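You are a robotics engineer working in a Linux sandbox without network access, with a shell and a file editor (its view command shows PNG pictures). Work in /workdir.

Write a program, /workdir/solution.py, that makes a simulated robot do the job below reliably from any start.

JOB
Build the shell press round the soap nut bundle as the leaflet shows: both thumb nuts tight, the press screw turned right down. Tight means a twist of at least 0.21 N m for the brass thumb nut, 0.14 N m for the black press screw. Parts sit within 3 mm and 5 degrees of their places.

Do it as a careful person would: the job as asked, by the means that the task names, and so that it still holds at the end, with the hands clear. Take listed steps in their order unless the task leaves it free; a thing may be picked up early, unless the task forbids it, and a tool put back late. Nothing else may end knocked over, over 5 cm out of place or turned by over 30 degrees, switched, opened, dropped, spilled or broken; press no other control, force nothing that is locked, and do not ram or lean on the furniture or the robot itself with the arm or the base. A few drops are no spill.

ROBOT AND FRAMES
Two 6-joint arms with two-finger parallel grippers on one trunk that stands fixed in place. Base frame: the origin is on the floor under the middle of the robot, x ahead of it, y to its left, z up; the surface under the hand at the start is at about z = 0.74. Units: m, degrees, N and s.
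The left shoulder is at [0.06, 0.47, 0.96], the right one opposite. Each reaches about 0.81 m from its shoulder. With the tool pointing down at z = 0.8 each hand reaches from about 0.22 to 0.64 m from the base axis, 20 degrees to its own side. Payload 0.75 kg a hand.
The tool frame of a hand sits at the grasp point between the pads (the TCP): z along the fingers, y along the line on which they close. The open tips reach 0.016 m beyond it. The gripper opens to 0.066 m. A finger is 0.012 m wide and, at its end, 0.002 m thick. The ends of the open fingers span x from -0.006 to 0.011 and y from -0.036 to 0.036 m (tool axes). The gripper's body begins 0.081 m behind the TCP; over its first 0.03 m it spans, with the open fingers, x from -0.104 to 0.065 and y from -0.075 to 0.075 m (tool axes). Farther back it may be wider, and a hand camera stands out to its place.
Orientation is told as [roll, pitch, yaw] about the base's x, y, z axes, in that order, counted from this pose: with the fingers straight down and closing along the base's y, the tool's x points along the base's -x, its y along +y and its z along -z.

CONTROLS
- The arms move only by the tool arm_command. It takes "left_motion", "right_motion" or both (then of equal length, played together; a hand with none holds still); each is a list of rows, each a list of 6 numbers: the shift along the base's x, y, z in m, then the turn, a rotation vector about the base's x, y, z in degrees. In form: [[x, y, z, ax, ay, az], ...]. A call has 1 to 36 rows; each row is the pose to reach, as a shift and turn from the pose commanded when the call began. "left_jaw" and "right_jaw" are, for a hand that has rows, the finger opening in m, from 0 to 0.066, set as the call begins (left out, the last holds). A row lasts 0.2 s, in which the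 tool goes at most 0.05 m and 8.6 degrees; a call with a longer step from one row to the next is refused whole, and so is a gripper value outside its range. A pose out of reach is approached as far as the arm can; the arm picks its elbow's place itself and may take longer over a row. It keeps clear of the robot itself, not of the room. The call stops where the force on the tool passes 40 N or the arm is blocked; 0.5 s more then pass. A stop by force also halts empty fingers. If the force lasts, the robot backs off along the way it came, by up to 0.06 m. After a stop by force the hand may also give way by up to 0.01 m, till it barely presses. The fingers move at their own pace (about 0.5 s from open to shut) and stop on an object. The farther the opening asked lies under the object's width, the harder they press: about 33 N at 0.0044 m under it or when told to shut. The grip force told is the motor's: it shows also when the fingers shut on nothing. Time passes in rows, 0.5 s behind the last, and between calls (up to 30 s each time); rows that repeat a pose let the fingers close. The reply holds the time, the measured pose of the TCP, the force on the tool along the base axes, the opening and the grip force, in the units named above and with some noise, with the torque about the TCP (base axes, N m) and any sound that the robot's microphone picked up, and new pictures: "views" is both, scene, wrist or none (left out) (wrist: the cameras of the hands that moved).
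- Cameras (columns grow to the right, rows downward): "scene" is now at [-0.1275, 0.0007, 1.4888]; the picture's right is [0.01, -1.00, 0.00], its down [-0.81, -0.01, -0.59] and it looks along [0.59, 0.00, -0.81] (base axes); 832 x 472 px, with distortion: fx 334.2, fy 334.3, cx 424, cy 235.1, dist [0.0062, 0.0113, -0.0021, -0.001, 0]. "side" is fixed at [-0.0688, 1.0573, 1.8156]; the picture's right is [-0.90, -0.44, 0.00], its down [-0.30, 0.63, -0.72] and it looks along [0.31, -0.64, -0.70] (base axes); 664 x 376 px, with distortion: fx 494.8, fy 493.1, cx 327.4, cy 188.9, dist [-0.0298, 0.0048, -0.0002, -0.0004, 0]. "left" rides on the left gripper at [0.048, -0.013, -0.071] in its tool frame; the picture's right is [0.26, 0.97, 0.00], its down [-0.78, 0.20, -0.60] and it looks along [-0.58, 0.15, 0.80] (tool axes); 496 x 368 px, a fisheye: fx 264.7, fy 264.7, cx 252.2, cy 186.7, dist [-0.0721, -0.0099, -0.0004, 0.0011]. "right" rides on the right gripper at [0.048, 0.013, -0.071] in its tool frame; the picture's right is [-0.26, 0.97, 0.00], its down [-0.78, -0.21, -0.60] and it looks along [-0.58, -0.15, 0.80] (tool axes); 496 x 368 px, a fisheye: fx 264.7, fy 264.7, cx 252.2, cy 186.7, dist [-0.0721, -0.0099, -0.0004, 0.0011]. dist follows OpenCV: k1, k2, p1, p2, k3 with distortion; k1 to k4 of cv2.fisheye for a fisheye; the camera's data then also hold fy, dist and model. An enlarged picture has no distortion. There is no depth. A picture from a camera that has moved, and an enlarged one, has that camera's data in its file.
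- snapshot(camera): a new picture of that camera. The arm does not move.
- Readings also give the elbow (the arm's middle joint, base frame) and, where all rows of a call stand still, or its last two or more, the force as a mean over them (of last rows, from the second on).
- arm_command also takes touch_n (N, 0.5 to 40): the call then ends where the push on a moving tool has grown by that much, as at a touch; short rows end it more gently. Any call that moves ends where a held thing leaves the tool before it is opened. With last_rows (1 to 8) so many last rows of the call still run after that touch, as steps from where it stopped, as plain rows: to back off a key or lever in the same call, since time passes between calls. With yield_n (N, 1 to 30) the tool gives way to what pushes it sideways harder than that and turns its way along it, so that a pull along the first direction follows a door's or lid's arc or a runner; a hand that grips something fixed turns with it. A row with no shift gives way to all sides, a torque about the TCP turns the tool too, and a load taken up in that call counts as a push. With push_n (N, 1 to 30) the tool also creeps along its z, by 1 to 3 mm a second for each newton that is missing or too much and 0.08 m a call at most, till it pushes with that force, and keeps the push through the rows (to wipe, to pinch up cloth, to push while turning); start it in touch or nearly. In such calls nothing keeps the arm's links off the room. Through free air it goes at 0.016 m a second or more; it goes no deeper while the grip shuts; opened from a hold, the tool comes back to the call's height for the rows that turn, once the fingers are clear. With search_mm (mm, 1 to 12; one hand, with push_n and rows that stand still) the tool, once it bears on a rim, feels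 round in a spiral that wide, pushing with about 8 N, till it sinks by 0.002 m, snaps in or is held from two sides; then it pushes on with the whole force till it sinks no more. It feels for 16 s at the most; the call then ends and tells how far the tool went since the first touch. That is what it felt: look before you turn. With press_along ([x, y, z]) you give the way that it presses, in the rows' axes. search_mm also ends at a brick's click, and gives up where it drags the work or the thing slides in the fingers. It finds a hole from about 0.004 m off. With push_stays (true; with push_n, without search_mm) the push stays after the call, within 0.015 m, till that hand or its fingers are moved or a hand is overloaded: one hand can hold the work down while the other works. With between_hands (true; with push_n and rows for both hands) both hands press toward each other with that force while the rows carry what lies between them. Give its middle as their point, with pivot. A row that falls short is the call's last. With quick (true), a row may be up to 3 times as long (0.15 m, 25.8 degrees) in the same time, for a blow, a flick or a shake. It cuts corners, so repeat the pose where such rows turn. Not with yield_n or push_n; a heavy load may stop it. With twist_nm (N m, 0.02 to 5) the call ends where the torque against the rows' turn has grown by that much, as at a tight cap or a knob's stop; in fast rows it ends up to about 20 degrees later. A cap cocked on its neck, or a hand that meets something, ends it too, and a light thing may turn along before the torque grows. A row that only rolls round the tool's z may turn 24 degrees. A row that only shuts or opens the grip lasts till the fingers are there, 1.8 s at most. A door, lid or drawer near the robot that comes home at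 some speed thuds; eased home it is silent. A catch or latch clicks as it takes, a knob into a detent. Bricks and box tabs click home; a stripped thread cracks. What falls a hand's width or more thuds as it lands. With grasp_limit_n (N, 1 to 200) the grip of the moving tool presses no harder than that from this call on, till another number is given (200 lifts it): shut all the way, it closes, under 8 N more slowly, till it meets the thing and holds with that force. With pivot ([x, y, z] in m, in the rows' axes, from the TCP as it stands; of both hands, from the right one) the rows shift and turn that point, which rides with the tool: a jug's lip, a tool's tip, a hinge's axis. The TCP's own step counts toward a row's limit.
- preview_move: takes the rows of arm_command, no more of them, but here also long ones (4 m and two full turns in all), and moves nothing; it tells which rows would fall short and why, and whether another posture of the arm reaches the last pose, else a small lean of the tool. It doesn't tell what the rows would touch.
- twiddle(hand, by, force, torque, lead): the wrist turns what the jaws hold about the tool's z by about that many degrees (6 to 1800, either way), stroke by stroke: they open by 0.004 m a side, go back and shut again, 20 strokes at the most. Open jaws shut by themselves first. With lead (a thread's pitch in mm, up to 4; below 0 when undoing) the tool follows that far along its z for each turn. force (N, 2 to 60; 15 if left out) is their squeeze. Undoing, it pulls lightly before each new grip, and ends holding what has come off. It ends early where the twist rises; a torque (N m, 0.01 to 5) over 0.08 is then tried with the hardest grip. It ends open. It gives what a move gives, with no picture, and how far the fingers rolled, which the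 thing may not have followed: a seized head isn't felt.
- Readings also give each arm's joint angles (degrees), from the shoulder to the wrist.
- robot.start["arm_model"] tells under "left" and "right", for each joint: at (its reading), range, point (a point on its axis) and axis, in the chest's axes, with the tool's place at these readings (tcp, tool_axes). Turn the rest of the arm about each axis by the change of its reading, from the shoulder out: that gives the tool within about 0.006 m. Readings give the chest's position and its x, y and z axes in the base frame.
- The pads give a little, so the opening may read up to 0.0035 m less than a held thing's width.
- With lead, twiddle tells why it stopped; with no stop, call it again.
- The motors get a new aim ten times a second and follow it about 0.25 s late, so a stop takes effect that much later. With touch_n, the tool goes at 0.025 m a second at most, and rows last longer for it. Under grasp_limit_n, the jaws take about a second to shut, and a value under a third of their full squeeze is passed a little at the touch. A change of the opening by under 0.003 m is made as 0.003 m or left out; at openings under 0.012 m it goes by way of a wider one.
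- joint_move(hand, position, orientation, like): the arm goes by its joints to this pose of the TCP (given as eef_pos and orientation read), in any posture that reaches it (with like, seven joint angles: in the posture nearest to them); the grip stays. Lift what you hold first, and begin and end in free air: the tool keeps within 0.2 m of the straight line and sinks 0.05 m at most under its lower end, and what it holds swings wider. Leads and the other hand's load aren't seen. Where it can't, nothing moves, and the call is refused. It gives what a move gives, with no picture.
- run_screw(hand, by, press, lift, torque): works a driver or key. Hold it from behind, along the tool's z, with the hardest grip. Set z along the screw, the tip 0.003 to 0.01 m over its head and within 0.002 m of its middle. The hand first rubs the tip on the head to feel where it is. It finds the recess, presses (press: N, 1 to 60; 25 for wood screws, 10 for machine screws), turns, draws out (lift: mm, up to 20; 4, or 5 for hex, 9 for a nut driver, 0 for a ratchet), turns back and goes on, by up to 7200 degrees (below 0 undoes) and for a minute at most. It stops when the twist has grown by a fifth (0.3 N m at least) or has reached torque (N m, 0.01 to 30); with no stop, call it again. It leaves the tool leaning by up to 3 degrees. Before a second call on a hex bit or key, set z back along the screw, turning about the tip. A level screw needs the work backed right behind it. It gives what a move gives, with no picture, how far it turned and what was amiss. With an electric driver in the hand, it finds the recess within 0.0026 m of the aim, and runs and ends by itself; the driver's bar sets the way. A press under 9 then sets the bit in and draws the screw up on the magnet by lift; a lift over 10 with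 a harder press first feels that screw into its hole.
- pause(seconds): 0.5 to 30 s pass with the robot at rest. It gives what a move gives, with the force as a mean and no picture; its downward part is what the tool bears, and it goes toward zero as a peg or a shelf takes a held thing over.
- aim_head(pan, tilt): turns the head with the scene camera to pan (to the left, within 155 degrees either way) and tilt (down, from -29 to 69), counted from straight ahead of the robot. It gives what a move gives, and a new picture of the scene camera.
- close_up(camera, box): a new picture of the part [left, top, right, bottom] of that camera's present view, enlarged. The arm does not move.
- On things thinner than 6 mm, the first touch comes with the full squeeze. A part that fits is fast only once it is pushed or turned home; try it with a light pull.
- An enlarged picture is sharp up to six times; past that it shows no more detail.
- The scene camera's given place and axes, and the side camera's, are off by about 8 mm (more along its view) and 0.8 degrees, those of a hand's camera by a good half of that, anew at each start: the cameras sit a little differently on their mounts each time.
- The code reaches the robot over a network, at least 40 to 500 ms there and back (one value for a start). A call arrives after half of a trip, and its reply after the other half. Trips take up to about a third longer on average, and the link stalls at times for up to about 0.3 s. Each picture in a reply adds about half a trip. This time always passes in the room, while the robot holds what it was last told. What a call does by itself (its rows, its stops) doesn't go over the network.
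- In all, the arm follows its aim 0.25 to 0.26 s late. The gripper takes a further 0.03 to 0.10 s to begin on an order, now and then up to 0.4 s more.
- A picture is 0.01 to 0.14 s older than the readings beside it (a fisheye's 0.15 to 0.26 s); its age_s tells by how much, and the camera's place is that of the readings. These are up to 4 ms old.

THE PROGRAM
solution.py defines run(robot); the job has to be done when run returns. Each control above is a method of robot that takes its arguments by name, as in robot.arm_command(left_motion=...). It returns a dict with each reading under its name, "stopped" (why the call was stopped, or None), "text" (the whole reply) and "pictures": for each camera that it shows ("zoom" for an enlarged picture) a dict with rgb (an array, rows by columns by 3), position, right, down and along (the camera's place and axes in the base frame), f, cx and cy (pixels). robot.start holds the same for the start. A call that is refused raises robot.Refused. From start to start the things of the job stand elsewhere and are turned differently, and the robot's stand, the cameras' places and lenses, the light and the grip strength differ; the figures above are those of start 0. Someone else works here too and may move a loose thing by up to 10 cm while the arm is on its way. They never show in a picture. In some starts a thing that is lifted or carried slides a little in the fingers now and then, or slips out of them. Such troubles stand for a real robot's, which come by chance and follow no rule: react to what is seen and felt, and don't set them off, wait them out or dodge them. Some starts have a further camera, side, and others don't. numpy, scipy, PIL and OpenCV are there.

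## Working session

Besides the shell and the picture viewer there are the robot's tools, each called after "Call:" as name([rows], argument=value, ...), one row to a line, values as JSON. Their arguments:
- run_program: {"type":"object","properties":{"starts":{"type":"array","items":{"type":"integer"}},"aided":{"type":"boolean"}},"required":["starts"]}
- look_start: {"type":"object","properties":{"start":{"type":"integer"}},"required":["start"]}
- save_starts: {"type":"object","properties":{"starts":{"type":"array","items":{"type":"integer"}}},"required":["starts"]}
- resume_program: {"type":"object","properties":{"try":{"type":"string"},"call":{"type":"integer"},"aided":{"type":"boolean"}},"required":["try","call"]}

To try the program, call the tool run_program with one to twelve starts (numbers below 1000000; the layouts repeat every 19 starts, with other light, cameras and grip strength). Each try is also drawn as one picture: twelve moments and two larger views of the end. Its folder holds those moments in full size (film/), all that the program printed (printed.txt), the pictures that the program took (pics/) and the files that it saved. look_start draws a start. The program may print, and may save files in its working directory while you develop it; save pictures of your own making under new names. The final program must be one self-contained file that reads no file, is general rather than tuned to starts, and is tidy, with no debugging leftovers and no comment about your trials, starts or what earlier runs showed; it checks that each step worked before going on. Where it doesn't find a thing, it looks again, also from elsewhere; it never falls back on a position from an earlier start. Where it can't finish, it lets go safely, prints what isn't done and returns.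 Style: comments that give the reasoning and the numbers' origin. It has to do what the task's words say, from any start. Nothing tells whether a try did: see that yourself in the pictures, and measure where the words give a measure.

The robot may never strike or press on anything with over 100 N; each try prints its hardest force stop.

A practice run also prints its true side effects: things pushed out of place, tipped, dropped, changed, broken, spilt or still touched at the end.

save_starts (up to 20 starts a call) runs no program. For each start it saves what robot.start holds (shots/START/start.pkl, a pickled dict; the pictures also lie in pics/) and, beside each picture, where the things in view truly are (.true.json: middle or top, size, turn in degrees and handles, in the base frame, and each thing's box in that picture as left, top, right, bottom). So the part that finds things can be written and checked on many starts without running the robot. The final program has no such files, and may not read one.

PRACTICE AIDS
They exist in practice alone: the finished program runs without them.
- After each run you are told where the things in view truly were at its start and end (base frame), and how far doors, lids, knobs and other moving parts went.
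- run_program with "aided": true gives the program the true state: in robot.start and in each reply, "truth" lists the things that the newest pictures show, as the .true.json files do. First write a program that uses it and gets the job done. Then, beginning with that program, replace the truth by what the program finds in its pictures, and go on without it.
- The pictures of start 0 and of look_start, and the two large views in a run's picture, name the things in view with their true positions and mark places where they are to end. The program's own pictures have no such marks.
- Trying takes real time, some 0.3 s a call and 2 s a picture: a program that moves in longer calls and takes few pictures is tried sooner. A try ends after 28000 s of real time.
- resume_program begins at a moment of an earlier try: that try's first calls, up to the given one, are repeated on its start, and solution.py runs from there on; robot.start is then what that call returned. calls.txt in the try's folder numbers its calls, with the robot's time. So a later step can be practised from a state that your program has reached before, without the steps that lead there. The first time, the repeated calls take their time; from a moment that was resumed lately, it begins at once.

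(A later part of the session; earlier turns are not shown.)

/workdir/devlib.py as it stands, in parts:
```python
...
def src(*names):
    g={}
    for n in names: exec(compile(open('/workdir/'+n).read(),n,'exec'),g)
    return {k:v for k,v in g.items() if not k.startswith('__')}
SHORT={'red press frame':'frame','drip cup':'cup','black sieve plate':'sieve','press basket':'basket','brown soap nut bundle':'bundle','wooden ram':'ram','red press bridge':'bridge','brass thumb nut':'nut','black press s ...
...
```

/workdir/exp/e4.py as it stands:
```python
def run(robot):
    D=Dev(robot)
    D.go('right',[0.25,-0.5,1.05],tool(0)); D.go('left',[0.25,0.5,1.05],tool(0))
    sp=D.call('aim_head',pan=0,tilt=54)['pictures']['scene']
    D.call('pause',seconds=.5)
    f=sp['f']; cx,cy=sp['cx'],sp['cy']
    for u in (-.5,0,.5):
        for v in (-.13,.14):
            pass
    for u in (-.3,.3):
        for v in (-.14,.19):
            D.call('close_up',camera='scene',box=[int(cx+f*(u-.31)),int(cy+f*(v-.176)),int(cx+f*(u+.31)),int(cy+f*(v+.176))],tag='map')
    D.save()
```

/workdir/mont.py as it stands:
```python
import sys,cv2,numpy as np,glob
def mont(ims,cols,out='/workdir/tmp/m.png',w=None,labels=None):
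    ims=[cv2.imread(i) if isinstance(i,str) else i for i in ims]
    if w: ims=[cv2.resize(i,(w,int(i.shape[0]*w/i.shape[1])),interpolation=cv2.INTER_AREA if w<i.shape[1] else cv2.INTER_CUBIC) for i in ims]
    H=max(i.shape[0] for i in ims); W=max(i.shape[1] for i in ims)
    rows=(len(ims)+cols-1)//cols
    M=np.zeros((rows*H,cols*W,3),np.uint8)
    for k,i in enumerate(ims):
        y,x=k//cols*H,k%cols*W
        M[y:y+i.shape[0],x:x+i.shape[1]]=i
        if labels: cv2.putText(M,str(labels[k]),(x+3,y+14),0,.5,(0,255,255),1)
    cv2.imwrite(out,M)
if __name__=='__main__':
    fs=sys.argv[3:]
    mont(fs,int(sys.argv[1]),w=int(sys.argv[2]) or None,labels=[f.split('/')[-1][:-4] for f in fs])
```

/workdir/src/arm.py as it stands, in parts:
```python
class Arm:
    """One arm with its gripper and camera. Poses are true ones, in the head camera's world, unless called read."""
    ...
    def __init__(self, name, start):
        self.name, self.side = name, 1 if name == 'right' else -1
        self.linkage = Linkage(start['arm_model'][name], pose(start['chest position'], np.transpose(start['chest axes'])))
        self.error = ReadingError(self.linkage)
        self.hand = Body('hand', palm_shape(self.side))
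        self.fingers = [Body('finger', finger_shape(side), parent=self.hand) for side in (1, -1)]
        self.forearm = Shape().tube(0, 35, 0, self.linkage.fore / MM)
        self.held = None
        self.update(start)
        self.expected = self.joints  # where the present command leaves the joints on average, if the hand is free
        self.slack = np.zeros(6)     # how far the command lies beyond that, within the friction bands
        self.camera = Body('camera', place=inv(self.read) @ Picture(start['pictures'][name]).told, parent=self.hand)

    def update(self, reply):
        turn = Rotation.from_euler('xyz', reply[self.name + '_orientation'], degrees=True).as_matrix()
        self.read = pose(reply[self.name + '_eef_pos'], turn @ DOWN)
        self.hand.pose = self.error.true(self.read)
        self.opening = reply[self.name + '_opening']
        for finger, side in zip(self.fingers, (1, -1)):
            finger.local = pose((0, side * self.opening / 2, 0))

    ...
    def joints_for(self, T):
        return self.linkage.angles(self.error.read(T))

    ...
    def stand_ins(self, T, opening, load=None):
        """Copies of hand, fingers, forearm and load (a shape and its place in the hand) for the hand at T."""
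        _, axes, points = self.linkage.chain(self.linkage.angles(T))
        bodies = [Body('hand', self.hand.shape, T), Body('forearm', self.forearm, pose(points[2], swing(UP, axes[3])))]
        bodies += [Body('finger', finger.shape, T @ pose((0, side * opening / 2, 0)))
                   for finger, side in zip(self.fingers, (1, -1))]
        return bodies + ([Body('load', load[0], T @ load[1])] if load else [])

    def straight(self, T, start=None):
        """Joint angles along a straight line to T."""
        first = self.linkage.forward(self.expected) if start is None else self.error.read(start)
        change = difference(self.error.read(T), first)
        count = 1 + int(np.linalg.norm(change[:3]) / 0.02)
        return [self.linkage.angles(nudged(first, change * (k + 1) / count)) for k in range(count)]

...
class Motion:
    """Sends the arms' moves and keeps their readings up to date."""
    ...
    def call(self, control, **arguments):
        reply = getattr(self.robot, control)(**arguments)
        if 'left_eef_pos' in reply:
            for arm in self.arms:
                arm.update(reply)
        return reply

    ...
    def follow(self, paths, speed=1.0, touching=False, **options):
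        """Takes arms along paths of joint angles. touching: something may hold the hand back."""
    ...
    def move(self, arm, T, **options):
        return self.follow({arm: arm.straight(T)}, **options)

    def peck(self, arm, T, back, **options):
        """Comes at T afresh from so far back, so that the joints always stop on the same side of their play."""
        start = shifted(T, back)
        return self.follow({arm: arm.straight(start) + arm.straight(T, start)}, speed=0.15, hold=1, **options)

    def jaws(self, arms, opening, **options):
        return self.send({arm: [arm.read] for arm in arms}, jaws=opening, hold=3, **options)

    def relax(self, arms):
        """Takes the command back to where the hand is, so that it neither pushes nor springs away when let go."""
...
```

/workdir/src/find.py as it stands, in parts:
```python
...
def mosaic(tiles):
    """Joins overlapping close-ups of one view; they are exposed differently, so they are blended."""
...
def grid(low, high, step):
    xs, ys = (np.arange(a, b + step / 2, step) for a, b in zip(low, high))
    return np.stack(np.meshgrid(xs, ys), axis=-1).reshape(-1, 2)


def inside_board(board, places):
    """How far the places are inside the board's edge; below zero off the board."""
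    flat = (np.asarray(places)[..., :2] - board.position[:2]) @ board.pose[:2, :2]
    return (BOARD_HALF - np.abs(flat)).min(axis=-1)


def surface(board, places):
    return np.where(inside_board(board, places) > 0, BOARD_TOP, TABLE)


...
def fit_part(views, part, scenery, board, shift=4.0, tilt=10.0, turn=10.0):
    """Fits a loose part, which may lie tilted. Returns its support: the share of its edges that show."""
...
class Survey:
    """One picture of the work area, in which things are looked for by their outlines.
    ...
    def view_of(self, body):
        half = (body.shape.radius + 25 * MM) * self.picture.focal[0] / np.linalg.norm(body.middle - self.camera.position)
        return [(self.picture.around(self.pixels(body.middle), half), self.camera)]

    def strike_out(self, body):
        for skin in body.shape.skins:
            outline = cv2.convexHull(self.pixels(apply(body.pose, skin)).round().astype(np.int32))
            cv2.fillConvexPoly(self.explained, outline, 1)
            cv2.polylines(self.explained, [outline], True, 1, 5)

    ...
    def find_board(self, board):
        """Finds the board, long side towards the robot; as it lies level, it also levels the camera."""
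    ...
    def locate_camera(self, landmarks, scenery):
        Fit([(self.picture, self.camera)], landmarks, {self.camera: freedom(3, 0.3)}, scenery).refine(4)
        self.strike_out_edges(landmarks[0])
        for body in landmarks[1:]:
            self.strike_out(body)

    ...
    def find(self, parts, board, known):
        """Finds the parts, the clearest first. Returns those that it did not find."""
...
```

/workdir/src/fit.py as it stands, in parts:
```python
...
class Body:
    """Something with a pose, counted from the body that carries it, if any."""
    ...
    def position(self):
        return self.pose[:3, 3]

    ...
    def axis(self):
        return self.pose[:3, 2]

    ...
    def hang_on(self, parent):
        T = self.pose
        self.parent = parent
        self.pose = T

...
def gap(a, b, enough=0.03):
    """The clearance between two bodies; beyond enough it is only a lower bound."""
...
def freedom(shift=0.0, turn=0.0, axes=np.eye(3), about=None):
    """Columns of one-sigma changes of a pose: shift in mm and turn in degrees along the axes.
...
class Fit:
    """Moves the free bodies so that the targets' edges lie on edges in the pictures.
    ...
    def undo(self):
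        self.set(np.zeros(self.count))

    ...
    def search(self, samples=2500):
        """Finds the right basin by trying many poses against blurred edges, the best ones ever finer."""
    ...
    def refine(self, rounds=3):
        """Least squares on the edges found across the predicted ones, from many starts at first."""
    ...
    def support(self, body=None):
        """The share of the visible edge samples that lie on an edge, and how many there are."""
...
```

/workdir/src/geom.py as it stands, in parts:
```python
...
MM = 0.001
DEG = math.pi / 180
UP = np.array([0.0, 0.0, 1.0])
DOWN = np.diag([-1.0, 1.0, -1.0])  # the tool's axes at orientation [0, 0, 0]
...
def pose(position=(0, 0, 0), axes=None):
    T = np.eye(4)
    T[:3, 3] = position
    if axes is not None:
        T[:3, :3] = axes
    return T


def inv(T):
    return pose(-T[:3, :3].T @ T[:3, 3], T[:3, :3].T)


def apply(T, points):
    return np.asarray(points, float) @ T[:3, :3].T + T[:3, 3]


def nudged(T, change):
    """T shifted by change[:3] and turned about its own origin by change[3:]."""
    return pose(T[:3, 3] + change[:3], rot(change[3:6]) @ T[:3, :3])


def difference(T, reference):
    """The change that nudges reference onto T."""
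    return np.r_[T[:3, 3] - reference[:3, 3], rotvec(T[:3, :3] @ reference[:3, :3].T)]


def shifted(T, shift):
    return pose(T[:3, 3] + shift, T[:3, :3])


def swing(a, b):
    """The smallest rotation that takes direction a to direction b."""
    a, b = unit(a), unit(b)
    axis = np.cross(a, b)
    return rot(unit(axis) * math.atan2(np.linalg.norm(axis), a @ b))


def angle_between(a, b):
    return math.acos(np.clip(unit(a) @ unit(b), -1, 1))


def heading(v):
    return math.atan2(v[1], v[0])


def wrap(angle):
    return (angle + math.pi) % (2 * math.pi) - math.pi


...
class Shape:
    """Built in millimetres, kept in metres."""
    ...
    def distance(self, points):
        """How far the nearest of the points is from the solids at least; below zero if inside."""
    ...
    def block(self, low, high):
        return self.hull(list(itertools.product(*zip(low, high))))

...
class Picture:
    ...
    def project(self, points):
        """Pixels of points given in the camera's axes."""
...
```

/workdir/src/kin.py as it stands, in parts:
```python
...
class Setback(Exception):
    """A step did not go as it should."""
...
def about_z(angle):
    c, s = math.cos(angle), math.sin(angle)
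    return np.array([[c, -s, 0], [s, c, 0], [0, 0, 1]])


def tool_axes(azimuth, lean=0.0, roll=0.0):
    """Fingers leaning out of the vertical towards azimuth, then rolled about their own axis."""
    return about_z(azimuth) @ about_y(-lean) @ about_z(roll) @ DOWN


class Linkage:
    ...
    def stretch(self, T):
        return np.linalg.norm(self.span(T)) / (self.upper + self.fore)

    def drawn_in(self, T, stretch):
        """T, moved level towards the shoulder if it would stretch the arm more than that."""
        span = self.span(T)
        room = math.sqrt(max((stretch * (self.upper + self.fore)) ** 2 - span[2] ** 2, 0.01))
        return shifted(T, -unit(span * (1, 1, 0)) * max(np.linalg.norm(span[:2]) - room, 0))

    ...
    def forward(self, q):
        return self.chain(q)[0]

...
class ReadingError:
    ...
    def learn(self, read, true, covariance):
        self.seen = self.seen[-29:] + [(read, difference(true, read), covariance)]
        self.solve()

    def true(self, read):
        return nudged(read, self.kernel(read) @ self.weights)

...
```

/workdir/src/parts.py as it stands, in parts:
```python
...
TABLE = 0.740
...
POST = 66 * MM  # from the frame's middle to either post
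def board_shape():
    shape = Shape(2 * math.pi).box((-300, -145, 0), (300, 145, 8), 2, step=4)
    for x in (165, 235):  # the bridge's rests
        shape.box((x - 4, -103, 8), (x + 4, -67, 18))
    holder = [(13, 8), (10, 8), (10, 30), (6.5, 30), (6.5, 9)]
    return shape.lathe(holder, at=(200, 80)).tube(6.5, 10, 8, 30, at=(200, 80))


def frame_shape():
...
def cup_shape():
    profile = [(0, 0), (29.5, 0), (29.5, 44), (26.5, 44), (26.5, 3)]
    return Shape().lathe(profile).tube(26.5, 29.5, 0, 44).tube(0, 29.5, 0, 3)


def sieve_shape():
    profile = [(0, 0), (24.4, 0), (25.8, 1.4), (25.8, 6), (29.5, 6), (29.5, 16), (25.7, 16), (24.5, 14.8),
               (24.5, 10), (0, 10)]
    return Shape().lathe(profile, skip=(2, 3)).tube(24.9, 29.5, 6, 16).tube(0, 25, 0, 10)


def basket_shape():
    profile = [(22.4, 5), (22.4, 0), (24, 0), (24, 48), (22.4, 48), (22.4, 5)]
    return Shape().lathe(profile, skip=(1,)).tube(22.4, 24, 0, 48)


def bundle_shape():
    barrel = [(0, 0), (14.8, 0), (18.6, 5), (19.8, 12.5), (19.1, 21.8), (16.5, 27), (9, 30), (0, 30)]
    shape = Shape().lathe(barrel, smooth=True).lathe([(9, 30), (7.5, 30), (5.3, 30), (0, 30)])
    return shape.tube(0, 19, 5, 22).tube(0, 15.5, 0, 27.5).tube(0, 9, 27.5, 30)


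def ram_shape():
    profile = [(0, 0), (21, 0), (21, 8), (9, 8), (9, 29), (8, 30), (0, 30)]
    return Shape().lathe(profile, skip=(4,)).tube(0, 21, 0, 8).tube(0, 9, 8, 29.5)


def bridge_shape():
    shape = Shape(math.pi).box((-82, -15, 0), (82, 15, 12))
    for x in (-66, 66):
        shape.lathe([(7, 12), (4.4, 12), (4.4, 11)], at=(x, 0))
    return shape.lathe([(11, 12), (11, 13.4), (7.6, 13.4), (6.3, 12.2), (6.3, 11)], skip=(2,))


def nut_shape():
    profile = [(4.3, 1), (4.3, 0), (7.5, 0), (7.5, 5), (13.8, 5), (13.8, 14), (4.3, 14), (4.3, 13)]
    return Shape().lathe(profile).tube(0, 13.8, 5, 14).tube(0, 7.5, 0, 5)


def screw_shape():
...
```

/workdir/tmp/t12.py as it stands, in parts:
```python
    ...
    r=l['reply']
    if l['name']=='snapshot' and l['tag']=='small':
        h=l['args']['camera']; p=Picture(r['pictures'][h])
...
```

```bash
cd /workdir
cat > src/cell.py <<'E'


# ----------------------------------------------------------------------------
# What is where, and how a hand can get at it
# ----------------------------------------------------------------------------

PAD = np.array([1, 0, 13]) * MM  # where the fingertips bear on a part, in the tool's axes
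LEANS = (0, 8, -8, 15, -15, 22, -22, 30, -30, 38, -38, 45, -45, 52, 58)  # degrees between tool and part


class Part(Body):
    """A loose part. Given in mm: its width, the height at which it is gripped, its seat on the frame, and
    how far above the seat it first meets its mate. lean is how many degrees the tool may lean to fit it."""

    def __init__(self, name, shape, width, grip, seat, entry, lean):
        super().__init__(name, shape)
        self.width, self.grip, self.entry, self.lean = width * MM, grip * MM, entry * MM, lean
        self.seat = pose(np.array(seat) * MM)
        self.top = shape.skin[:, 2].max()
        self.opening = min(self.width + 24 * MM, Arm.OPEN)
        self.any_turn = name != 'bridge'
        self.found = self.fitted = False

    def grasp(self, turn, lean):
        """The tool's pose in the part's axes; the jaws always close square to the part's axis."""
        axes = tool_axes(turn, lean * DEG)
        return pose(UP * self.grip - axes @ PAD, axes)

    def like(self, goal, near):
        """The goal, turned about its axis as close to near as the part's symmetry allows."""
        turn = heading(goal[:3, :3].T @ swing(near[:3, 2], goal[:3, 2]) @ near[:3, 0])
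        return goal @ pose(axes=about_z(turn if self.any_turn else round(turn / math.pi) * math.pi))


def kit():
    """The parts in the leaflet's order. Each seat is the sum of the heights of what lies under it."""
    nut = nut_shape()
    return [Part('cup', cup_shape(), 59, 32, (0, 0, 14), 4.8, 22),
            Part('sieve', sieve_shape(), 59, 11.5, (0, 0, 52), 6, 15),
            Part('basket', basket_shape(), 48, 36, (0, 0, 62), 6, 22),
            Part('bundle', bundle_shape(), 39, 16, (0, 0, 62), 48, 15),
            Part('ram', ram_shape(), 18, 22, (0, 0, 92), 18, 15),
            Part('bridge', bridge_shape(), 30, 7, (0, 0, 128.6), 21.4, 15),
            Part('nut', nut, 27.6, 10, (66, 0, 140.6), 9.4, 0),
            Part('nut', nut, 27.6, 10, (-66, 0, 140.6), 9.4, 0),
            Part('screw', screw_shape(), 43, 44.5, (0, 0, 122), 20, 0)]


class Cell:
    """The things on the table and the arms among them."""

    def __init__(self, arms):
        self.arms = arms
        self.board, self.frame, self.parts = Body('board', board_shape()), Body('frame', frame_shape()), kit()
        self.leaflet = Body('leaflet', Shape().block((-240, 180, 0), (240, 400, 350)), parent=self.board)
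        # The table, and the plate that the arms stand on, with 5 mm to spare for the head camera's error.
        self.room = Body('room', Shape().block((-500, -1000, 0), (1500, 1000, TABLE / MM))
                         .block((-500, -600, 0), (195, 600, 800)))

    def standing(self):
        """Everything whose place is known and that no hand holds."""
        held = [arm.held for arm in self.arms]
        return [self.board, self.frame] + [part for part in self.parts if part.found and part not in held]

    def scenery(self):
        """Everything that can hide something."""
        return self.standing() + [body for arm in self.arms for body in (*arm.fingers, arm.held) if body]

    def obstacles(self, arm, but=None):
        others = [body for other in self.arms if other is not arm
                  for body in other.stand_ins(other.hand.pose, other.opening)]
        return [body for body in self.standing()[1:] if body is not but] + others

    def gaps(self, bodies, obstacles):
        """The clearance of each of the bodies from the fixtures (first) and from each of the obstacles."""
        table = []
        for body in bodies:
            fixed = min(other.shape.distance(apply(inv(other.pose) @ body.pose, body.shape.skin))
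                        for other in (self.room, self.board, self.leaflet))
            table.append([fixed] + [gap(body, other) for other in obstacles])
        return np.array(table)

    def crowding(self, arm, T, way, opening, obstacles):
        """A cost for how near the hand comes to things at T and on its way there; infinite if it hits them."""
        worst = np.min([self.gaps(arm.stand_ins(shifted(T, way * share), opening), obstacles)
                        for share in (0, 0.5, 1)], axis=0) / MM
        bulk, fingers = worst[:2], worst[2:]
        if bulk.min() < 6 or fingers.min() < 0.3:
            return math.inf
        return ((np.maximum(25 - bulk, 0) / 10) ** 2).sum() + ((np.maximum(12 - fingers, 0) / 8) ** 2).sum()

    def best_grip(self, arm, part, place, lean, rise=0.0):
        """The cost and pose of the best way for this arm to hold the part at a place with this lean.

        With a rise the part is lowered that far to the place; otherwise the hand comes along its fingers.
        """
        offers = []
        for turn in np.arange(0, 360, 10 if part.any_turn else 180) * DEG:
            T = place @ part.grasp(turn, lean)
            way = UP * rise if rise else -T[:3, 2] * 50 * MM
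            strain = arm.strain(T) if T[2, 2] < -0.35 else math.inf
            if strain < math.inf:
                offers.append((max(strain, arm.strain(shifted(T, way))), T, way))
        best, obstacles = (math.inf, None), self.obstacles(arm, but=part)
        for strain, T, way in sorted(offers, key=lambda offer: offer[0]):
            if strain >= best[0]:
                break
            cost = strain + self.crowding(arm, T, way, part.opening, obstacles)
            if cost < best[0]:
                best = cost, T
        return best[0] + (lean / 20) ** 2, best[1]

    def release_place(self, part):
        """Where the hand lets go of a part. The fingers do not fit into the basket with the bundle, and what
        has a thread is only set on it."""
        above = {'bundle': 37 * MM, 'nut': part.entry - 2 * MM, 'screw': part.entry - 2 * MM}.get(part.name, 0)
        return shifted(self.frame.pose @ part.seat, UP * above)

    def fitting_grips(self, part):
        place = self.release_place(part)
        rise = (self.frame.pose @ part.seat)[2, 3] + part.entry + 10 * MM - place[2, 3]
        grips = {(arm, lean): self.best_grip(arm, part, place, lean, rise)
                 for arm in self.arms for lean in LEANS if abs(lean) <= part.lean}
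        return {key: grip for key, grip in grips.items() if grip[0] < math.inf}

    def free_places(self, part):
        """Flat places where the part can stand clear of everything else, the roomiest and nearest first."""
        middle = self.board.position
        others = [body for body in self.standing()[1:] if body is not part]
        offers = []
        for xy in grid((0.26, middle[1] - 0.28), (middle[0] + 0.06, middle[1] + 0.28), 35 * MM):
            for axes in [np.eye(3)] if part.any_turn else [about_z(a * DEG) for a in (0, 45, 90, 135)]:
                trial = Body('trial', part.shape, pose((*xy, surface(self.board, xy)), axes))
                skin = apply(trial.pose, part.shape.skin)
                inside = inside_board(self.board, skin)
                if inside.min() < 8 * MM and inside.max() > -8 * MM:
                    continue
                room = min([gap(trial, other, 0.06) for other in others] + [skin[:, 0].min() - 0.19]
                           + [self.board.shape.distance(apply(inv(self.board.pose), skin[skin[:, 2] < 0.77] + UP * 4 * MM))
                              * 1000])
                if room > 25 * MM:
                    offers.append((np.linalg.norm(xy - (0.36, 0)) / 0.15 - min(room, 0.06) / 0.02, trial.pose))
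        return [T for _, T in sorted(offers, key=lambda offer: offer[0])]

    def plan(self, part, regrip=False):
        """How to move the part next: arm, lean, the hand's pose at the part, the part's next place (None for
        its seat) and the hand's pose there. If no one grip serves both ends, it is set down in between."""
        fits = self.fitting_grips(part)
        pick = functools.cache(lambda arm, lean: self.best_grip(arm, part, part.pose, lean))
        offers = [(pick(*key)[0] + cost, *key, pick(*key)[1], None, T) for key, (cost, T) in fits.items()]
        if regrip or min((offer[0] for offer in offers), default=math.inf) == math.inf:
            offers = []
            picks = sorted(((arm, lean) for arm in self.arms for lean in LEANS), key=lambda key: pick(*key)[0])
            picks = [key for key in picks if pick(*key)[0] < math.inf][:6]
            for place in self.free_places(part):
                at = functools.cache(lambda arm, lean: self.best_grip(arm, part, place, lean))
                onward = min((at(*key)[0] + cost for key, (cost, _) in fits.items() if abs(key[1]) < 10), default=math.inf)
                if onward < math.inf:
                    offers += [(pick(*key)[0] + at(*key)[0] + onward, *key, pick(*key)[1], place, at(*key)[1])
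                               for key in picks if at(*key)[0] < math.inf]
                if len({id(offer[4]) for offer in offers}) >= 6:
                    break
        best = min(offers, key=lambda offer: offer[0], default=[math.inf])
        if best[0] == math.inf:
            raise Setback('no arm can bring the %s to its place' % part.name)
        return best[1:]

    def route(self, arm, T, opening):
        """Joint angles that take the hand up, over everything and down to T."""
        load = arm.held and (arm.held.shape, arm.held.local)
        obstacles, start = self.obstacles(arm), arm.hand.pose

        def clearance(path):
            poses = [arm.error.true(arm.linkage.forward(q)) for q in path]
            return min(self.gaps(arm.stand_ins(at, opening, load), obstacles).min() for at in poses)

        wanted = 22 * MM
        first, last = (min(clearance([q]), wanted) - 3 * MM for q in (arm.expected, arm.joints_for(T)))
        offers = []
        for height in min(start[2, 3], T[2, 3]) + np.arange(0, 0.3, 0.03):
            up, over = (arm.linkage.drawn_in(shifted(at, UP * max(height - at[2, 3], 0)),
                                             max(arm.linkage.stretch(at), 0.95)) for at in (start, T))
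            rising, falling = arm.straight(up), arm.straight(T, over)
            steps = np.linalg.norm(difference(over, up) * np.repeat([1, 0.1], 3)) / 0.02
            across = list(np.linspace(rising[-1], arm.joints_for(over), 3 + int(steps))[1:])
            spare = clearance(across) - wanted
            if spare > -15 * MM:
                spare = min(spare, clearance(rising) - first, clearance(falling) - last)
            offers.append((spare, rising + across + falling))
            if spare > 0:
                break
        spare, path = max(offers, key=lambda offer: offer[0])
        if spare < -12 * MM:
            raise Setback('the %s hand has no clear way' % arm.name)
        return path

    def post_grips(self, frame, arm, post):
        """The ways for an arm to hold a post of the frame, low down so that dragging does not tip it."""
        grips = []
        for height, lean, aside in itertools.product((65, 85), (35, 45, 55, 65), (0, 12, -12)):
            way = (post, height * MM, lean * DEG, aside * DEG)
            T = post_grip(frame, arm, *way)
            if arm.strain(T) < math.inf:
                cost = arm.strain(T) + self.crowding(arm, T, -T[:3, 2] * 50 * MM, 40 * MM, self.standing()[1:])
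                grips.append((cost + (height - 65) / 20, way))
        return sorted(grip for grip in grips if grip[0] < math.inf)


def post_grip(frame, arm, post, height, lean, aside):
    """The hand on a post, leaning away from its shoulder; the post lies well inside the fingertips."""
    at = apply(frame, (post * POST, 0, height))
    return pose(at, tool_axes(heading(at - arm.linkage.shoulder) + aside, lean))
E
cat > src/job.py <<'E'


# ----------------------------------------------------------------------------
# Seeing
# ----------------------------------------------------------------------------

class Eyes:
    """Keeps the cell's picture of the world true, with the head camera and the hands' cameras."""

    def __init__(self, motion, cell):
        self.motion, self.cell = motion, cell
        self.head = self.head_pose = None

    def close_up(self, camera, box):
        return self.motion.call('close_up', camera=camera, box=[int(v) for v in box])['pictures']['zoom']

    def calibrate(self, arm):
        """Finds where the camera sits on the hand, from the outline of the fingers."""
        views = [(Picture(self.close_up(arm.name, (120, 70, 390, 290))), arm.camera)]
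        fit = Fit(views, arm.fingers, {arm.camera: freedom(5, 0.45)}, []).search().refine(4)
        if fit.support()[0] < 0.5:
            fit.undo()
            raise Setback('the %s camera does not show its fingers' % arm.name)

    def survey(self):
        """Looks over the table with the head camera; both hands must be out of its way."""
        cell, first = self.cell, self.head_pose is None
        if first:
            self.head = self.motion.call('aim_head', pan=0, tilt=54)['pictures']['scene']
            self.motion.call('pause', seconds=0.5)
        # Four overlapping close-ups cover the work area at 2.7 times the camera's own resolution.
        middles = [np.array([self.head['cx'], self.head['cy']]) + self.head['f'] * np.array(at)
                   for at in itertools.product((-0.3, 0.3), (-0.14, 0.19))]
        half = self.head['f'] * np.array([0.31, 0.176])
        survey = Survey(mosaic([self.close_up('scene', (*(m - half), *(m + half))) for m in middles]))
        if first:
            if not survey.find_board(cell.board):
                raise Setback('the parts board is not in sight')
        else:
            survey.camera.pose = self.head_pose
            survey.locate_camera([cell.board], cell.standing())
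        self.head_pose = survey.camera.pose
        scenery = cell.standing()
        if not first and fit_part(survey.view_of(cell.frame), cell.frame, scenery, cell.board, 6, 2, 4) > 0.6:
            survey.strike_out(cell.frame)
        elif survey.find([cell.frame], cell.board, [cell.board]):
            raise Setback('the frame is not in sight')
        for part in cell.parts:
            if part.found and not part.fitted:
                part.hang_on(None)
                part.found = fit_part(survey.view_of(part), part, scenery, cell.board, 3, 6, 10) > 0.75
            if part.found:
                survey.strike_out(part)
        wanted = [part for part in cell.parts if not part.found]
        missing = survey.find(wanted, cell.board, cell.standing())
        for part in wanted:
            part.found = part not in missing

    def look(self, arm, focus=None):
        """Finds where the hand truly is among the things in view, and what it holds or is about to take."""
        cell = self.cell
        picture = Picture(self.motion.call('snapshot', camera=arm.name)['pictures'][arm.name])
        views = [(picture, arm.camera)]
        landmarks, doubt = cell.standing(), arm.error.doubt(arm.read)
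        Fit(views, landmarks, {arm.hand: doubt}, cell.scenery()).search().refine()
        subject = focus or arm.held
        if subject:
            middle = apply(inv(arm.camera.pose), subject.middle)
            half = np.clip(1.2 * subject.shape.radius / np.linalg.norm(middle) * picture.focal[0], 60, 130)
            centre = np.clip(picture.project(middle), half, picture.size - half)
            views.append((Picture(self.close_up(arm.name, (*(centre - half), *(centre + half)))), arm.camera))
        if arm.held:
            self.find_in_hand(arm, views)
        if focus and self.find_focus(focus, views) < 0.6:
            raise Setback('the %s is not where it was' % focus.name)
        # At last everything at once, as the head camera left each thing a millimetre or so off.
        free = {arm.hand: doubt}
        for body in landmarks[1:]:
            if body.parent is None:
                free[body] = freedom((1, 1, 0.3), (0, 0, 0 if body.shape.round else 0.7))
            elif body.shape.round:
                free[body] = freedom((0.4, 0.4, 0.3))
        fit = Fit(views, landmarks, free, cell.scenery())
        fit.covariance *= 0.3 ** 2
        if fit.refine().support()[0] < 0.45:
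            fit.undo()
            raise Setback('the %s camera does not show what it should' % arm.name)
        arm.error.learn(arm.read, arm.hand.pose, doubt @ fit.posterior[:6, :6] @ doubt.T)
        return views

    def find_focus(self, body, views):
        if body.parent is None:
            return fit_part(views[-1:], body, self.cell.scenery(), self.cell.board, 4, 2 if body.name == 'frame' else 8, 6)
        spin = {'bridge': 1, 'screw': 20}.get(body.name, 0)
        free = freedom((1.5, 1.5, 2), (3, 3, spin), body.pose[:3, :3], body.middle - body.position)
        return Fit(views[-1:], [body], {body: free}, self.cell.scenery()).search().refine().support()[0]

    def find_in_hand(self, arm, views):
        """A part mostly sits as it was taken, but it may have slid along the pads or swung between them."""
        part, pad = arm.held, apply(arm.hand.pose, PAD)
        offers, before = [], part.local
        for loose in (1, 3):
            part.local = before
            free = freedom((1.2 * loose, 0.7, 1.2 * loose), (1.5, 2.5 * loose, 1.5), arm.hand.pose[:3, :3], pad - part.position)
            fit = Fit(views[-1:], [part], {part: free}, self.cell.scenery()).search().refine()
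            offers.append((fit.support()[0] - 0.02 * loose, part.local))
            if offers[-1][0] > 0.8:
                break
        support, part.local = max(offers, key=lambda offer: offer[0])
        if support < 0.45:
            raise Setback('the %s does not show in the hand' % part.name)


# ----------------------------------------------------------------------------
# The job
# ----------------------------------------------------------------------------

class Job:
    # The frame stands out of reach of an upright hand. Here, between the robot and the board, both arms
    # reach over it, and the right one over both posts.
    STATION = np.array([0.277, -0.025])

    def __init__(self, robot):
        self.motion = Motion(robot)
        self.arms = self.motion.arms
        self.cell = Cell(self.arms)
        self.eyes = Eyes(self.motion, self.cell)

    # Moving about

    def rest_pose(self, arm):
        return pose((0.25, -0.5 * arm.side, 1.05), DOWN)

    def park(self, arms):
        for arm in arms:
            if np.linalg.norm(arm.hand.position - self.rest_pose(arm)[:3, 3]) > 0.05:
                self.travel(arm, self.rest_pose(arm))

    def travel(self, arm, T, opening=None):
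        path = self.cell.route(arm, T, max(arm.opening, opening or 0))
        self.motion.follow({arm: path}, speed=0.7 if arm.held else 1.0, jaws=opening, hold=2)
        self.check_hold(arm)

    def check_hold(self, arm):
        part = arm.held
        if part and not -7 * MM < arm.opening - part.width < 5 * MM:
            self.let_go_of(arm).found = False
            raise Setback('the %s is not in the %s hand' % (part.name, arm.name))

    def let_go_of(self, arm):
        part, arm.held = arm.held, None
        part.hang_on(None)
        return part

    def settle(self, arm, T, within, point=PAD, tries=5):
        """Brings a point of the hand to its place at T; within is the miss allowed along each tool axis in mm."""
        self.motion.move(arm, T, speed=0.3, hold=1)
        for number in range(tries):
            miss = (apply(arm.hand.pose, point) - apply(T, point)) @ T[:3, :3] / MM
            if np.linalg.norm(miss / within) < 1 + 0.15 * number:
                break
            self.motion.peck(arm, T, -T[:3, 2] * 5 * MM)

    def prepare(self):
        self.motion.follow({arm: [arm.joints_for(self.rest_pose(arm))] for arm in self.arms}, jaws=45 * MM, hold=3)
        for arm in self.arms:
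            self.eyes.calibrate(arm)
        self.eyes.survey()

    # Step 1: the frame

    def frame_goal(self):
        """The frame at the station with its posts side by side, clear of parts that jut out over the board."""
        cell, offers = self.cell, []
        axes = about_z(math.copysign(math.pi / 2, heading(cell.frame.pose[:, 0])))
        for aside in (0, 0.015, -0.015, 0.03):
            trial = Body('trial', cell.frame.shape, pose((*(self.STATION + (0, aside)), TABLE), axes))
            offers.append((min([gap(trial, part) for part in cell.standing()[2:]] + [15 * MM]), trial.pose))
        return max(offers, key=lambda offer: offer[0])[1]

    def bring_frame(self):
        for _ in range(5):
            goal = self.frame_goal()
            miss = difference(goal, self.cell.frame.pose)
            if np.linalg.norm(miss[:2]) < 14 * MM and abs(miss[5]) < 15 * DEG and np.abs(miss[3:5]).max() < DEG:
                return
            self.drag(self.take_posts(), goal)
            self.park(self.arms)
            self.eyes.survey()
        raise Setback('the frame does not come to where the arms can work on it')

    def take_posts(self):
        """Grips a post with each hand, or with one if the other does not reach."""
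        cell, (left, right) = self.cell, self.arms
        grips = {(arm, post): cell.post_grips(cell.frame.pose, arm, post)[:8] for arm in self.arms for post in (1, -1)}
        offers = []
        for post in (1, -1):
            for (cost, way), (other_cost, other_way) in itertools.product(grips[left, post], grips[right, -post]):
                # The left hand takes the post that lies more to the left, so that the frame has least to turn.
                offers.append((cost + other_cost - 10 * post * cell.frame.pose[1, 0], {left: way, right: other_way}))
        ways = next((ways for _, ways in sorted(offers, key=lambda offer: offer[0]) if self.hands_apart(ways)), None)
        if ways is None:
            offers = [(cost, {arm: way}) for (arm, _), found in grips.items() for cost, way in found]
            if not offers:
                raise Setback('no hand reaches a post of the frame')
            ways = min(offers, key=lambda offer: offer[0])[1]
        for arm, way in ways.items():
            for back in (90 * MM, 40 * MM):
                T = post_grip(cell.frame.pose, arm, *way) @ pose((0, 0, -back))
                self.travel(arm, T, 40 * MM) if back > 50 * MM else self.motion.move(arm, T, speed=0.5, hold=2)
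                self.eyes.look(arm, cell.frame if back < 50 * MM else None)
            self.settle(arm, post_grip(cell.frame.pose, arm, *way), (3, 2, 3))
        self.motion.jaws(ways, 0.0)
        if not all(8 * MM < arm.opening < 17 * MM for arm in ways):
            raise Setback('a hand missed its post')
        return ways

    def hands_apart(self, ways):
        left, right = (arm.stand_ins(post_grip(self.cell.frame.pose, arm, *way), 40 * MM) for arm, way in ways.items())
        return min(gap(a, b) for a in left for b in right) > 20 * MM

    def drag(self, ways, goal):
        """Slides the frame towards the goal. The soft arms trail their command, so they are led by an imagined
        frame that is moved on by what the real one still lacks."""
        frame, arms = self.cell.frame, list(ways)
        start = frame.pose
        led = start.copy()
        offsets = {arm: arm.hand.position - post_grip(start, arm, *way)[:3, 3] for arm, way in ways.items()}
        for _ in range(20 if len(arms) == 2 else 3):
            lack = difference(goal, frame.pose) * (1, 1, 0, 0, 0, len(arms) == 2)
            lead = difference(led, frame.pose)
            if np.linalg.norm(lack[:2]) < 5 * MM or np.linalg.norm(lead[:2]) > 50 * MM:
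                break
            share = min(1, 30 * MM / np.linalg.norm(lack[:2]))
            turn = np.clip(lack[5] * min(1, 2 * share), *(np.array([-20, 20]) * DEG - lead[5]))
            led = nudged(led, np.r_[lack[:3] * share, 0, 0, turn])
            led[2, 3] += (frame.position[2] - led[2, 3])
            self.motion.follow({arm: arm.straight(shifted(post_grip(led, arm, *way), offsets[arm]))
                                for arm, way in ways.items()}, speed=0.3, touching=True)
            if not all(8 * MM < arm.opening < 17 * MM for arm in arms):
                break
            posts = {way[0]: arm.hand.position - offsets[arm] for arm, way in ways.items()}
            axes = about_z(heading(posts[1] - posts[-1])) if len(arms) == 2 else start[:3, :3]
            middle = np.mean([at - post * POST * axes[:, 0] for post, at in posts.items()], axis=0)
            frame.pose = pose((*middle[:2], surface(self.cell.board, middle)), axes)
        self.motion.relax(arms)
        self.motion.jaws(arms, 40 * MM)
        self.motion.follow({arm: arm.straight(arm.hand.pose @ pose((0, 0, -70 * MM))) for arm in arms}, speed=0.5)

    # Steps 2 to 9: the parts

    def pick(self, arm, part, lean, T):
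        def grip():
            place = part.like(part.pose, planned)
            return place @ grasp

        self.park([other for other in self.arms if other is not arm])
        grasp = part.grasp(0, lean)
        planned = T @ inv(grasp)
        # How far back the fingertips are clear of the part.
        clear = PAD[2] + 9 * MM - apply(inv(grasp), part.shape.skin[np.abs(part.shape.skin[:, 0]) < 35 * MM])[:, 2].min() - 10 * MM
        self.travel(arm, grip() @ pose((0, 0, -clear - 40 * MM)), part.opening)
        self.eyes.look(arm, part)
        self.motion.move(arm, grip() @ pose((0, 0, -clear - 4 * MM)), speed=0.4, hold=2)
        self.eyes.look(arm, part)
        spare = (part.opening - part.width) / 2 / MM
        self.settle(arm, grip() @ pose((0, 0, -clear)), (3, spare / 3, 4))
        self.settle(arm, grip(), (1.6, 2, 1.5) if part.lean else (0.9, 1, 1.5))
        self.motion.jaws([arm], 0.0)
        part.hang_on(arm.hand)
        arm.held, part.fitted = part, False
        self.check_hold(arm)
        self.motion.move(arm, arm.linkage.drawn_in(shifted(arm.hand.pose, UP * 35 * MM), 0.985), speed=0.3, hold=1)
        self.check_hold(arm)

    def hand_for(self, arm, place, planned):
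        """The hand's pose, turned as planned, that brings the held part to the place."""
        part = arm.held
        return part.like(place, planned @ part.local) @ inv(part.local)

    def set_down(self, arm, place, planned):
        part = arm.held
        self.travel(arm, shifted(self.hand_for(arm, place, planned), UP * 25 * MM))
        self.eyes.look(arm)
        self.settle(arm, shifted(self.hand_for(arm, place, planned), UP * 6 * MM), (3, 3, 3))
        self.motion.move(arm, shifted(self.hand_for(arm, place, planned), -UP * 3 * MM), speed=0.1, touching=True, hold=1)
        self.release(arm)
        self.eyes.look(arm, part)

    def release(self, arm):
        self.check_hold(arm)
        self.motion.relax([arm])
        part = self.let_go_of(arm)
        self.motion.jaws([arm], min(part.width + 14 * MM, Arm.OPEN))
        self.back_off(arm, part)

    def back_off(self, arm, part):
        T = arm.hand.pose @ pose((0, 0, part.grip - part.top - 25 * MM))
        self.motion.move(arm, arm.linkage.drawn_in(T, 0.985), speed=0.25, hold=2)

    def height(self, part):
        return (inv(self.cell.frame.pose @ part.seat) @ part.pose)[2, 3]

    def insert(self, arm, planned):
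        """Brings the held part over its seat and into its mate, trying again where it lands on the rim."""
        cell, part = self.cell, arm.held

        def at(height, aside=(0, 0)):
            seat = cell.frame.pose @ part.seat
            return self.hand_for(arm, shifted(seat, np.r_[aside, height]), planned)

        self.travel(arm, at(part.entry + 14 * MM))
        self.eyes.look(arm)
        final = cell.release_place(part)[2, 3] - (cell.frame.pose @ part.seat)[2, 3]
        for number in range(10):
            aside = np.zeros(2) if number < 3 else 1.1 * MM * np.array([math.cos(2.4 * number), math.sin(2.4 * number)])
            self.settle(arm, at(part.entry + 4 * MM, aside), (0.9, 0.9, 2.5), part.local[:3, 3], tries=3)
            if number % 3 == 0:
                self.eyes.look(arm)
                self.settle(arm, at(part.entry + 3 * MM, aside), (0.9, 0.9, 2.5), part.local[:3, 3], tries=3)
            self.motion.move(arm, at(max(part.entry - 8 * MM, final - 4 * MM), aside), speed=0.1, touching=True, hold=1)
            self.check_hold(arm)
            if self.height(part) < max(part.entry - 3 * MM, final + 1 * MM):
                if part.entry - final > 7 * MM:
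                    self.motion.move(arm, at(final - (0 if part.name == 'bundle' else 3 * MM)), speed=0.15, touching=True, hold=1)
                if self.height(part) < final + 3 * MM:
                    return
        raise Setback('the %s does not go into its place' % part.name)

    def check_seated(self, arm, part):
        part.hang_on(self.cell.frame)
        if part.name == 'bundle':
            part.local = part.seat
        self.eyes.look(arm, part)
        off = inv(part.seat) @ part.local
        if np.linalg.norm(off[:3, 3]) > 2.5 * MM or angle_between(off[:3, 2], UP) > 4 * DEG:
            raise Setback('the %s does not sit right' % part.name)
        part.fitted = True

    def screw_on(self, arm):
        part = arm.held
        lead, torque = (1.25, 0.3) if part.name == 'nut' else (1.75, 0.2)
        for _ in range(5):
            reply = self.motion.call('twiddle', hand=arm.name, by=1080, torque=torque, lead=lead)
            if reply['stopped'] or self.height(part) < 1 * MM:
                break
        self.let_go_of(arm)
        arm.expected, arm.slack = arm.joints, np.zeros(6)
        self.back_off(arm, part)

    def fit(self, part):
        if not part.found:
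            raise Setback('the %s is not in sight' % part.name)
        for _ in range(3):
            arm, lean, T, place, planned = self.cell.plan(part)
            self.pick(arm, part, lean, T)
            if place is not None:
                self.set_down(arm, place, planned)
                continue
            self.insert(arm, planned)
            self.release(arm) if part.lean else self.screw_on(arm)
            return self.check_seated(arm, part)
        raise Setback('the %s does not come to hand' % part.name)

    def run(self):
        self.prepare()
        self.bring_frame()
        for part in self.cell.parts:
            self.fit(part)
        self.park(self.arms)


def run(robot):
    Job(robot).run()
E
cat > tmp/t21.py <<'E'
# offline planner check on the survey logs
import sys,time,os; sys.path.insert(0,'/workdir')
from devlib import *
globals().update(src(*['src/%s.py'%n for n in 'geom parts fit find kin arm cell job'.split()]))
class R: pass
for s in map(int,sys.argv[1:]):
    r=R(); r.start=pickle.load(open(f'shots/{s}/start.pkl','rb')); J=Job(r); c=J.cell
    for a in J.arms: a.read=a.hand.pose=J.rest_pose(a); a.expected=a.joints
    T=[t for t in json.load(open(f'shots/{s}/pics/000_scene.true.json'))['things'] if t['name'] in SHORT]
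    for b in [c.board,c.frame]+c.parts:
        t=next((t for t in T if SHORT[t['name']]==b.name),None)
        if not t: print('no truth',b.name); continue
        T.remove(t); b.found=True
        b.pose=pose(np.array(t['centre'])-[0,0,t['size'][2]/2],about_z(t['yaw']*DEG))
        if b.name in('ram','bundle','nut'): b.local[2,3]=max(b.local[2,3],.748)
    t0=time.time()
    J.travel=J.settle=lambda *a,**k:None; J.eyes.look=J.motion.move=J.motion.jaws=J.travel
    for a in J.arms: a.opening=.012
    w=J.take_posts(); out=[' '.join(f'{a.name[0]}{v[0]:+d} h{v[1]/MM:.0f} l{v[2]/DEG:.0f} a{v[3]/DEG:.0f}' for a,v in w.items())+f' {time.time()-t0:.0f}s']
    c.frame.pose=J.frame_goal(); out.append('y%.0f'%(c.frame.position[1]/MM))
    for p in c.parts:
        if not p.found: continue
        t0=time.time(); o=p.name[:3]
        try:
          for k in range(3):
            arm,lean,T_,place,pl=c.plan(p); o+=f' {arm.name[0]}{lean}'
            if place is None: break
            p.pose=place; o+='>(%.2f,%.2f)'%tuple(place[:2,3])
        except Setback as e: o+=' FAIL'
        p.hang_on(c.frame); p.local=p.seat; out.append(o+f' {time.time()-t0:.0f}s')
    print(s,' | '.join(out),flush=True)
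E
export OMP_NUM_THREADS=1 OPENBLAS_NUM_THREADS=1; timeout 500 python3 tmp/t21.py 0 3 2>&1 | tail
```

```text
0 l-1 h65 l65 a0 r+1 h65 l65 a0 0s | y-25 | cup l15>(0.44,0.04) l0 7s | sie l8 2s | bas l0 1s | bun l0 2s | ram l0 2s | bri r0 0s | nut r0 0s | nut r0 0s | scr r0 0s
3 l-1 h65 l45 a0 r+1 h65 l65 a0 1s | y-10 | cup r38>(0.30,-0.24) r0 9s | sie l0 3s | bas l15 1s | bun l0 2s | ram l0 3s | bri r0 0s | nut r0 0s | nut r0 0s | scr r8>(0.44,-0.10) r0 2s
```

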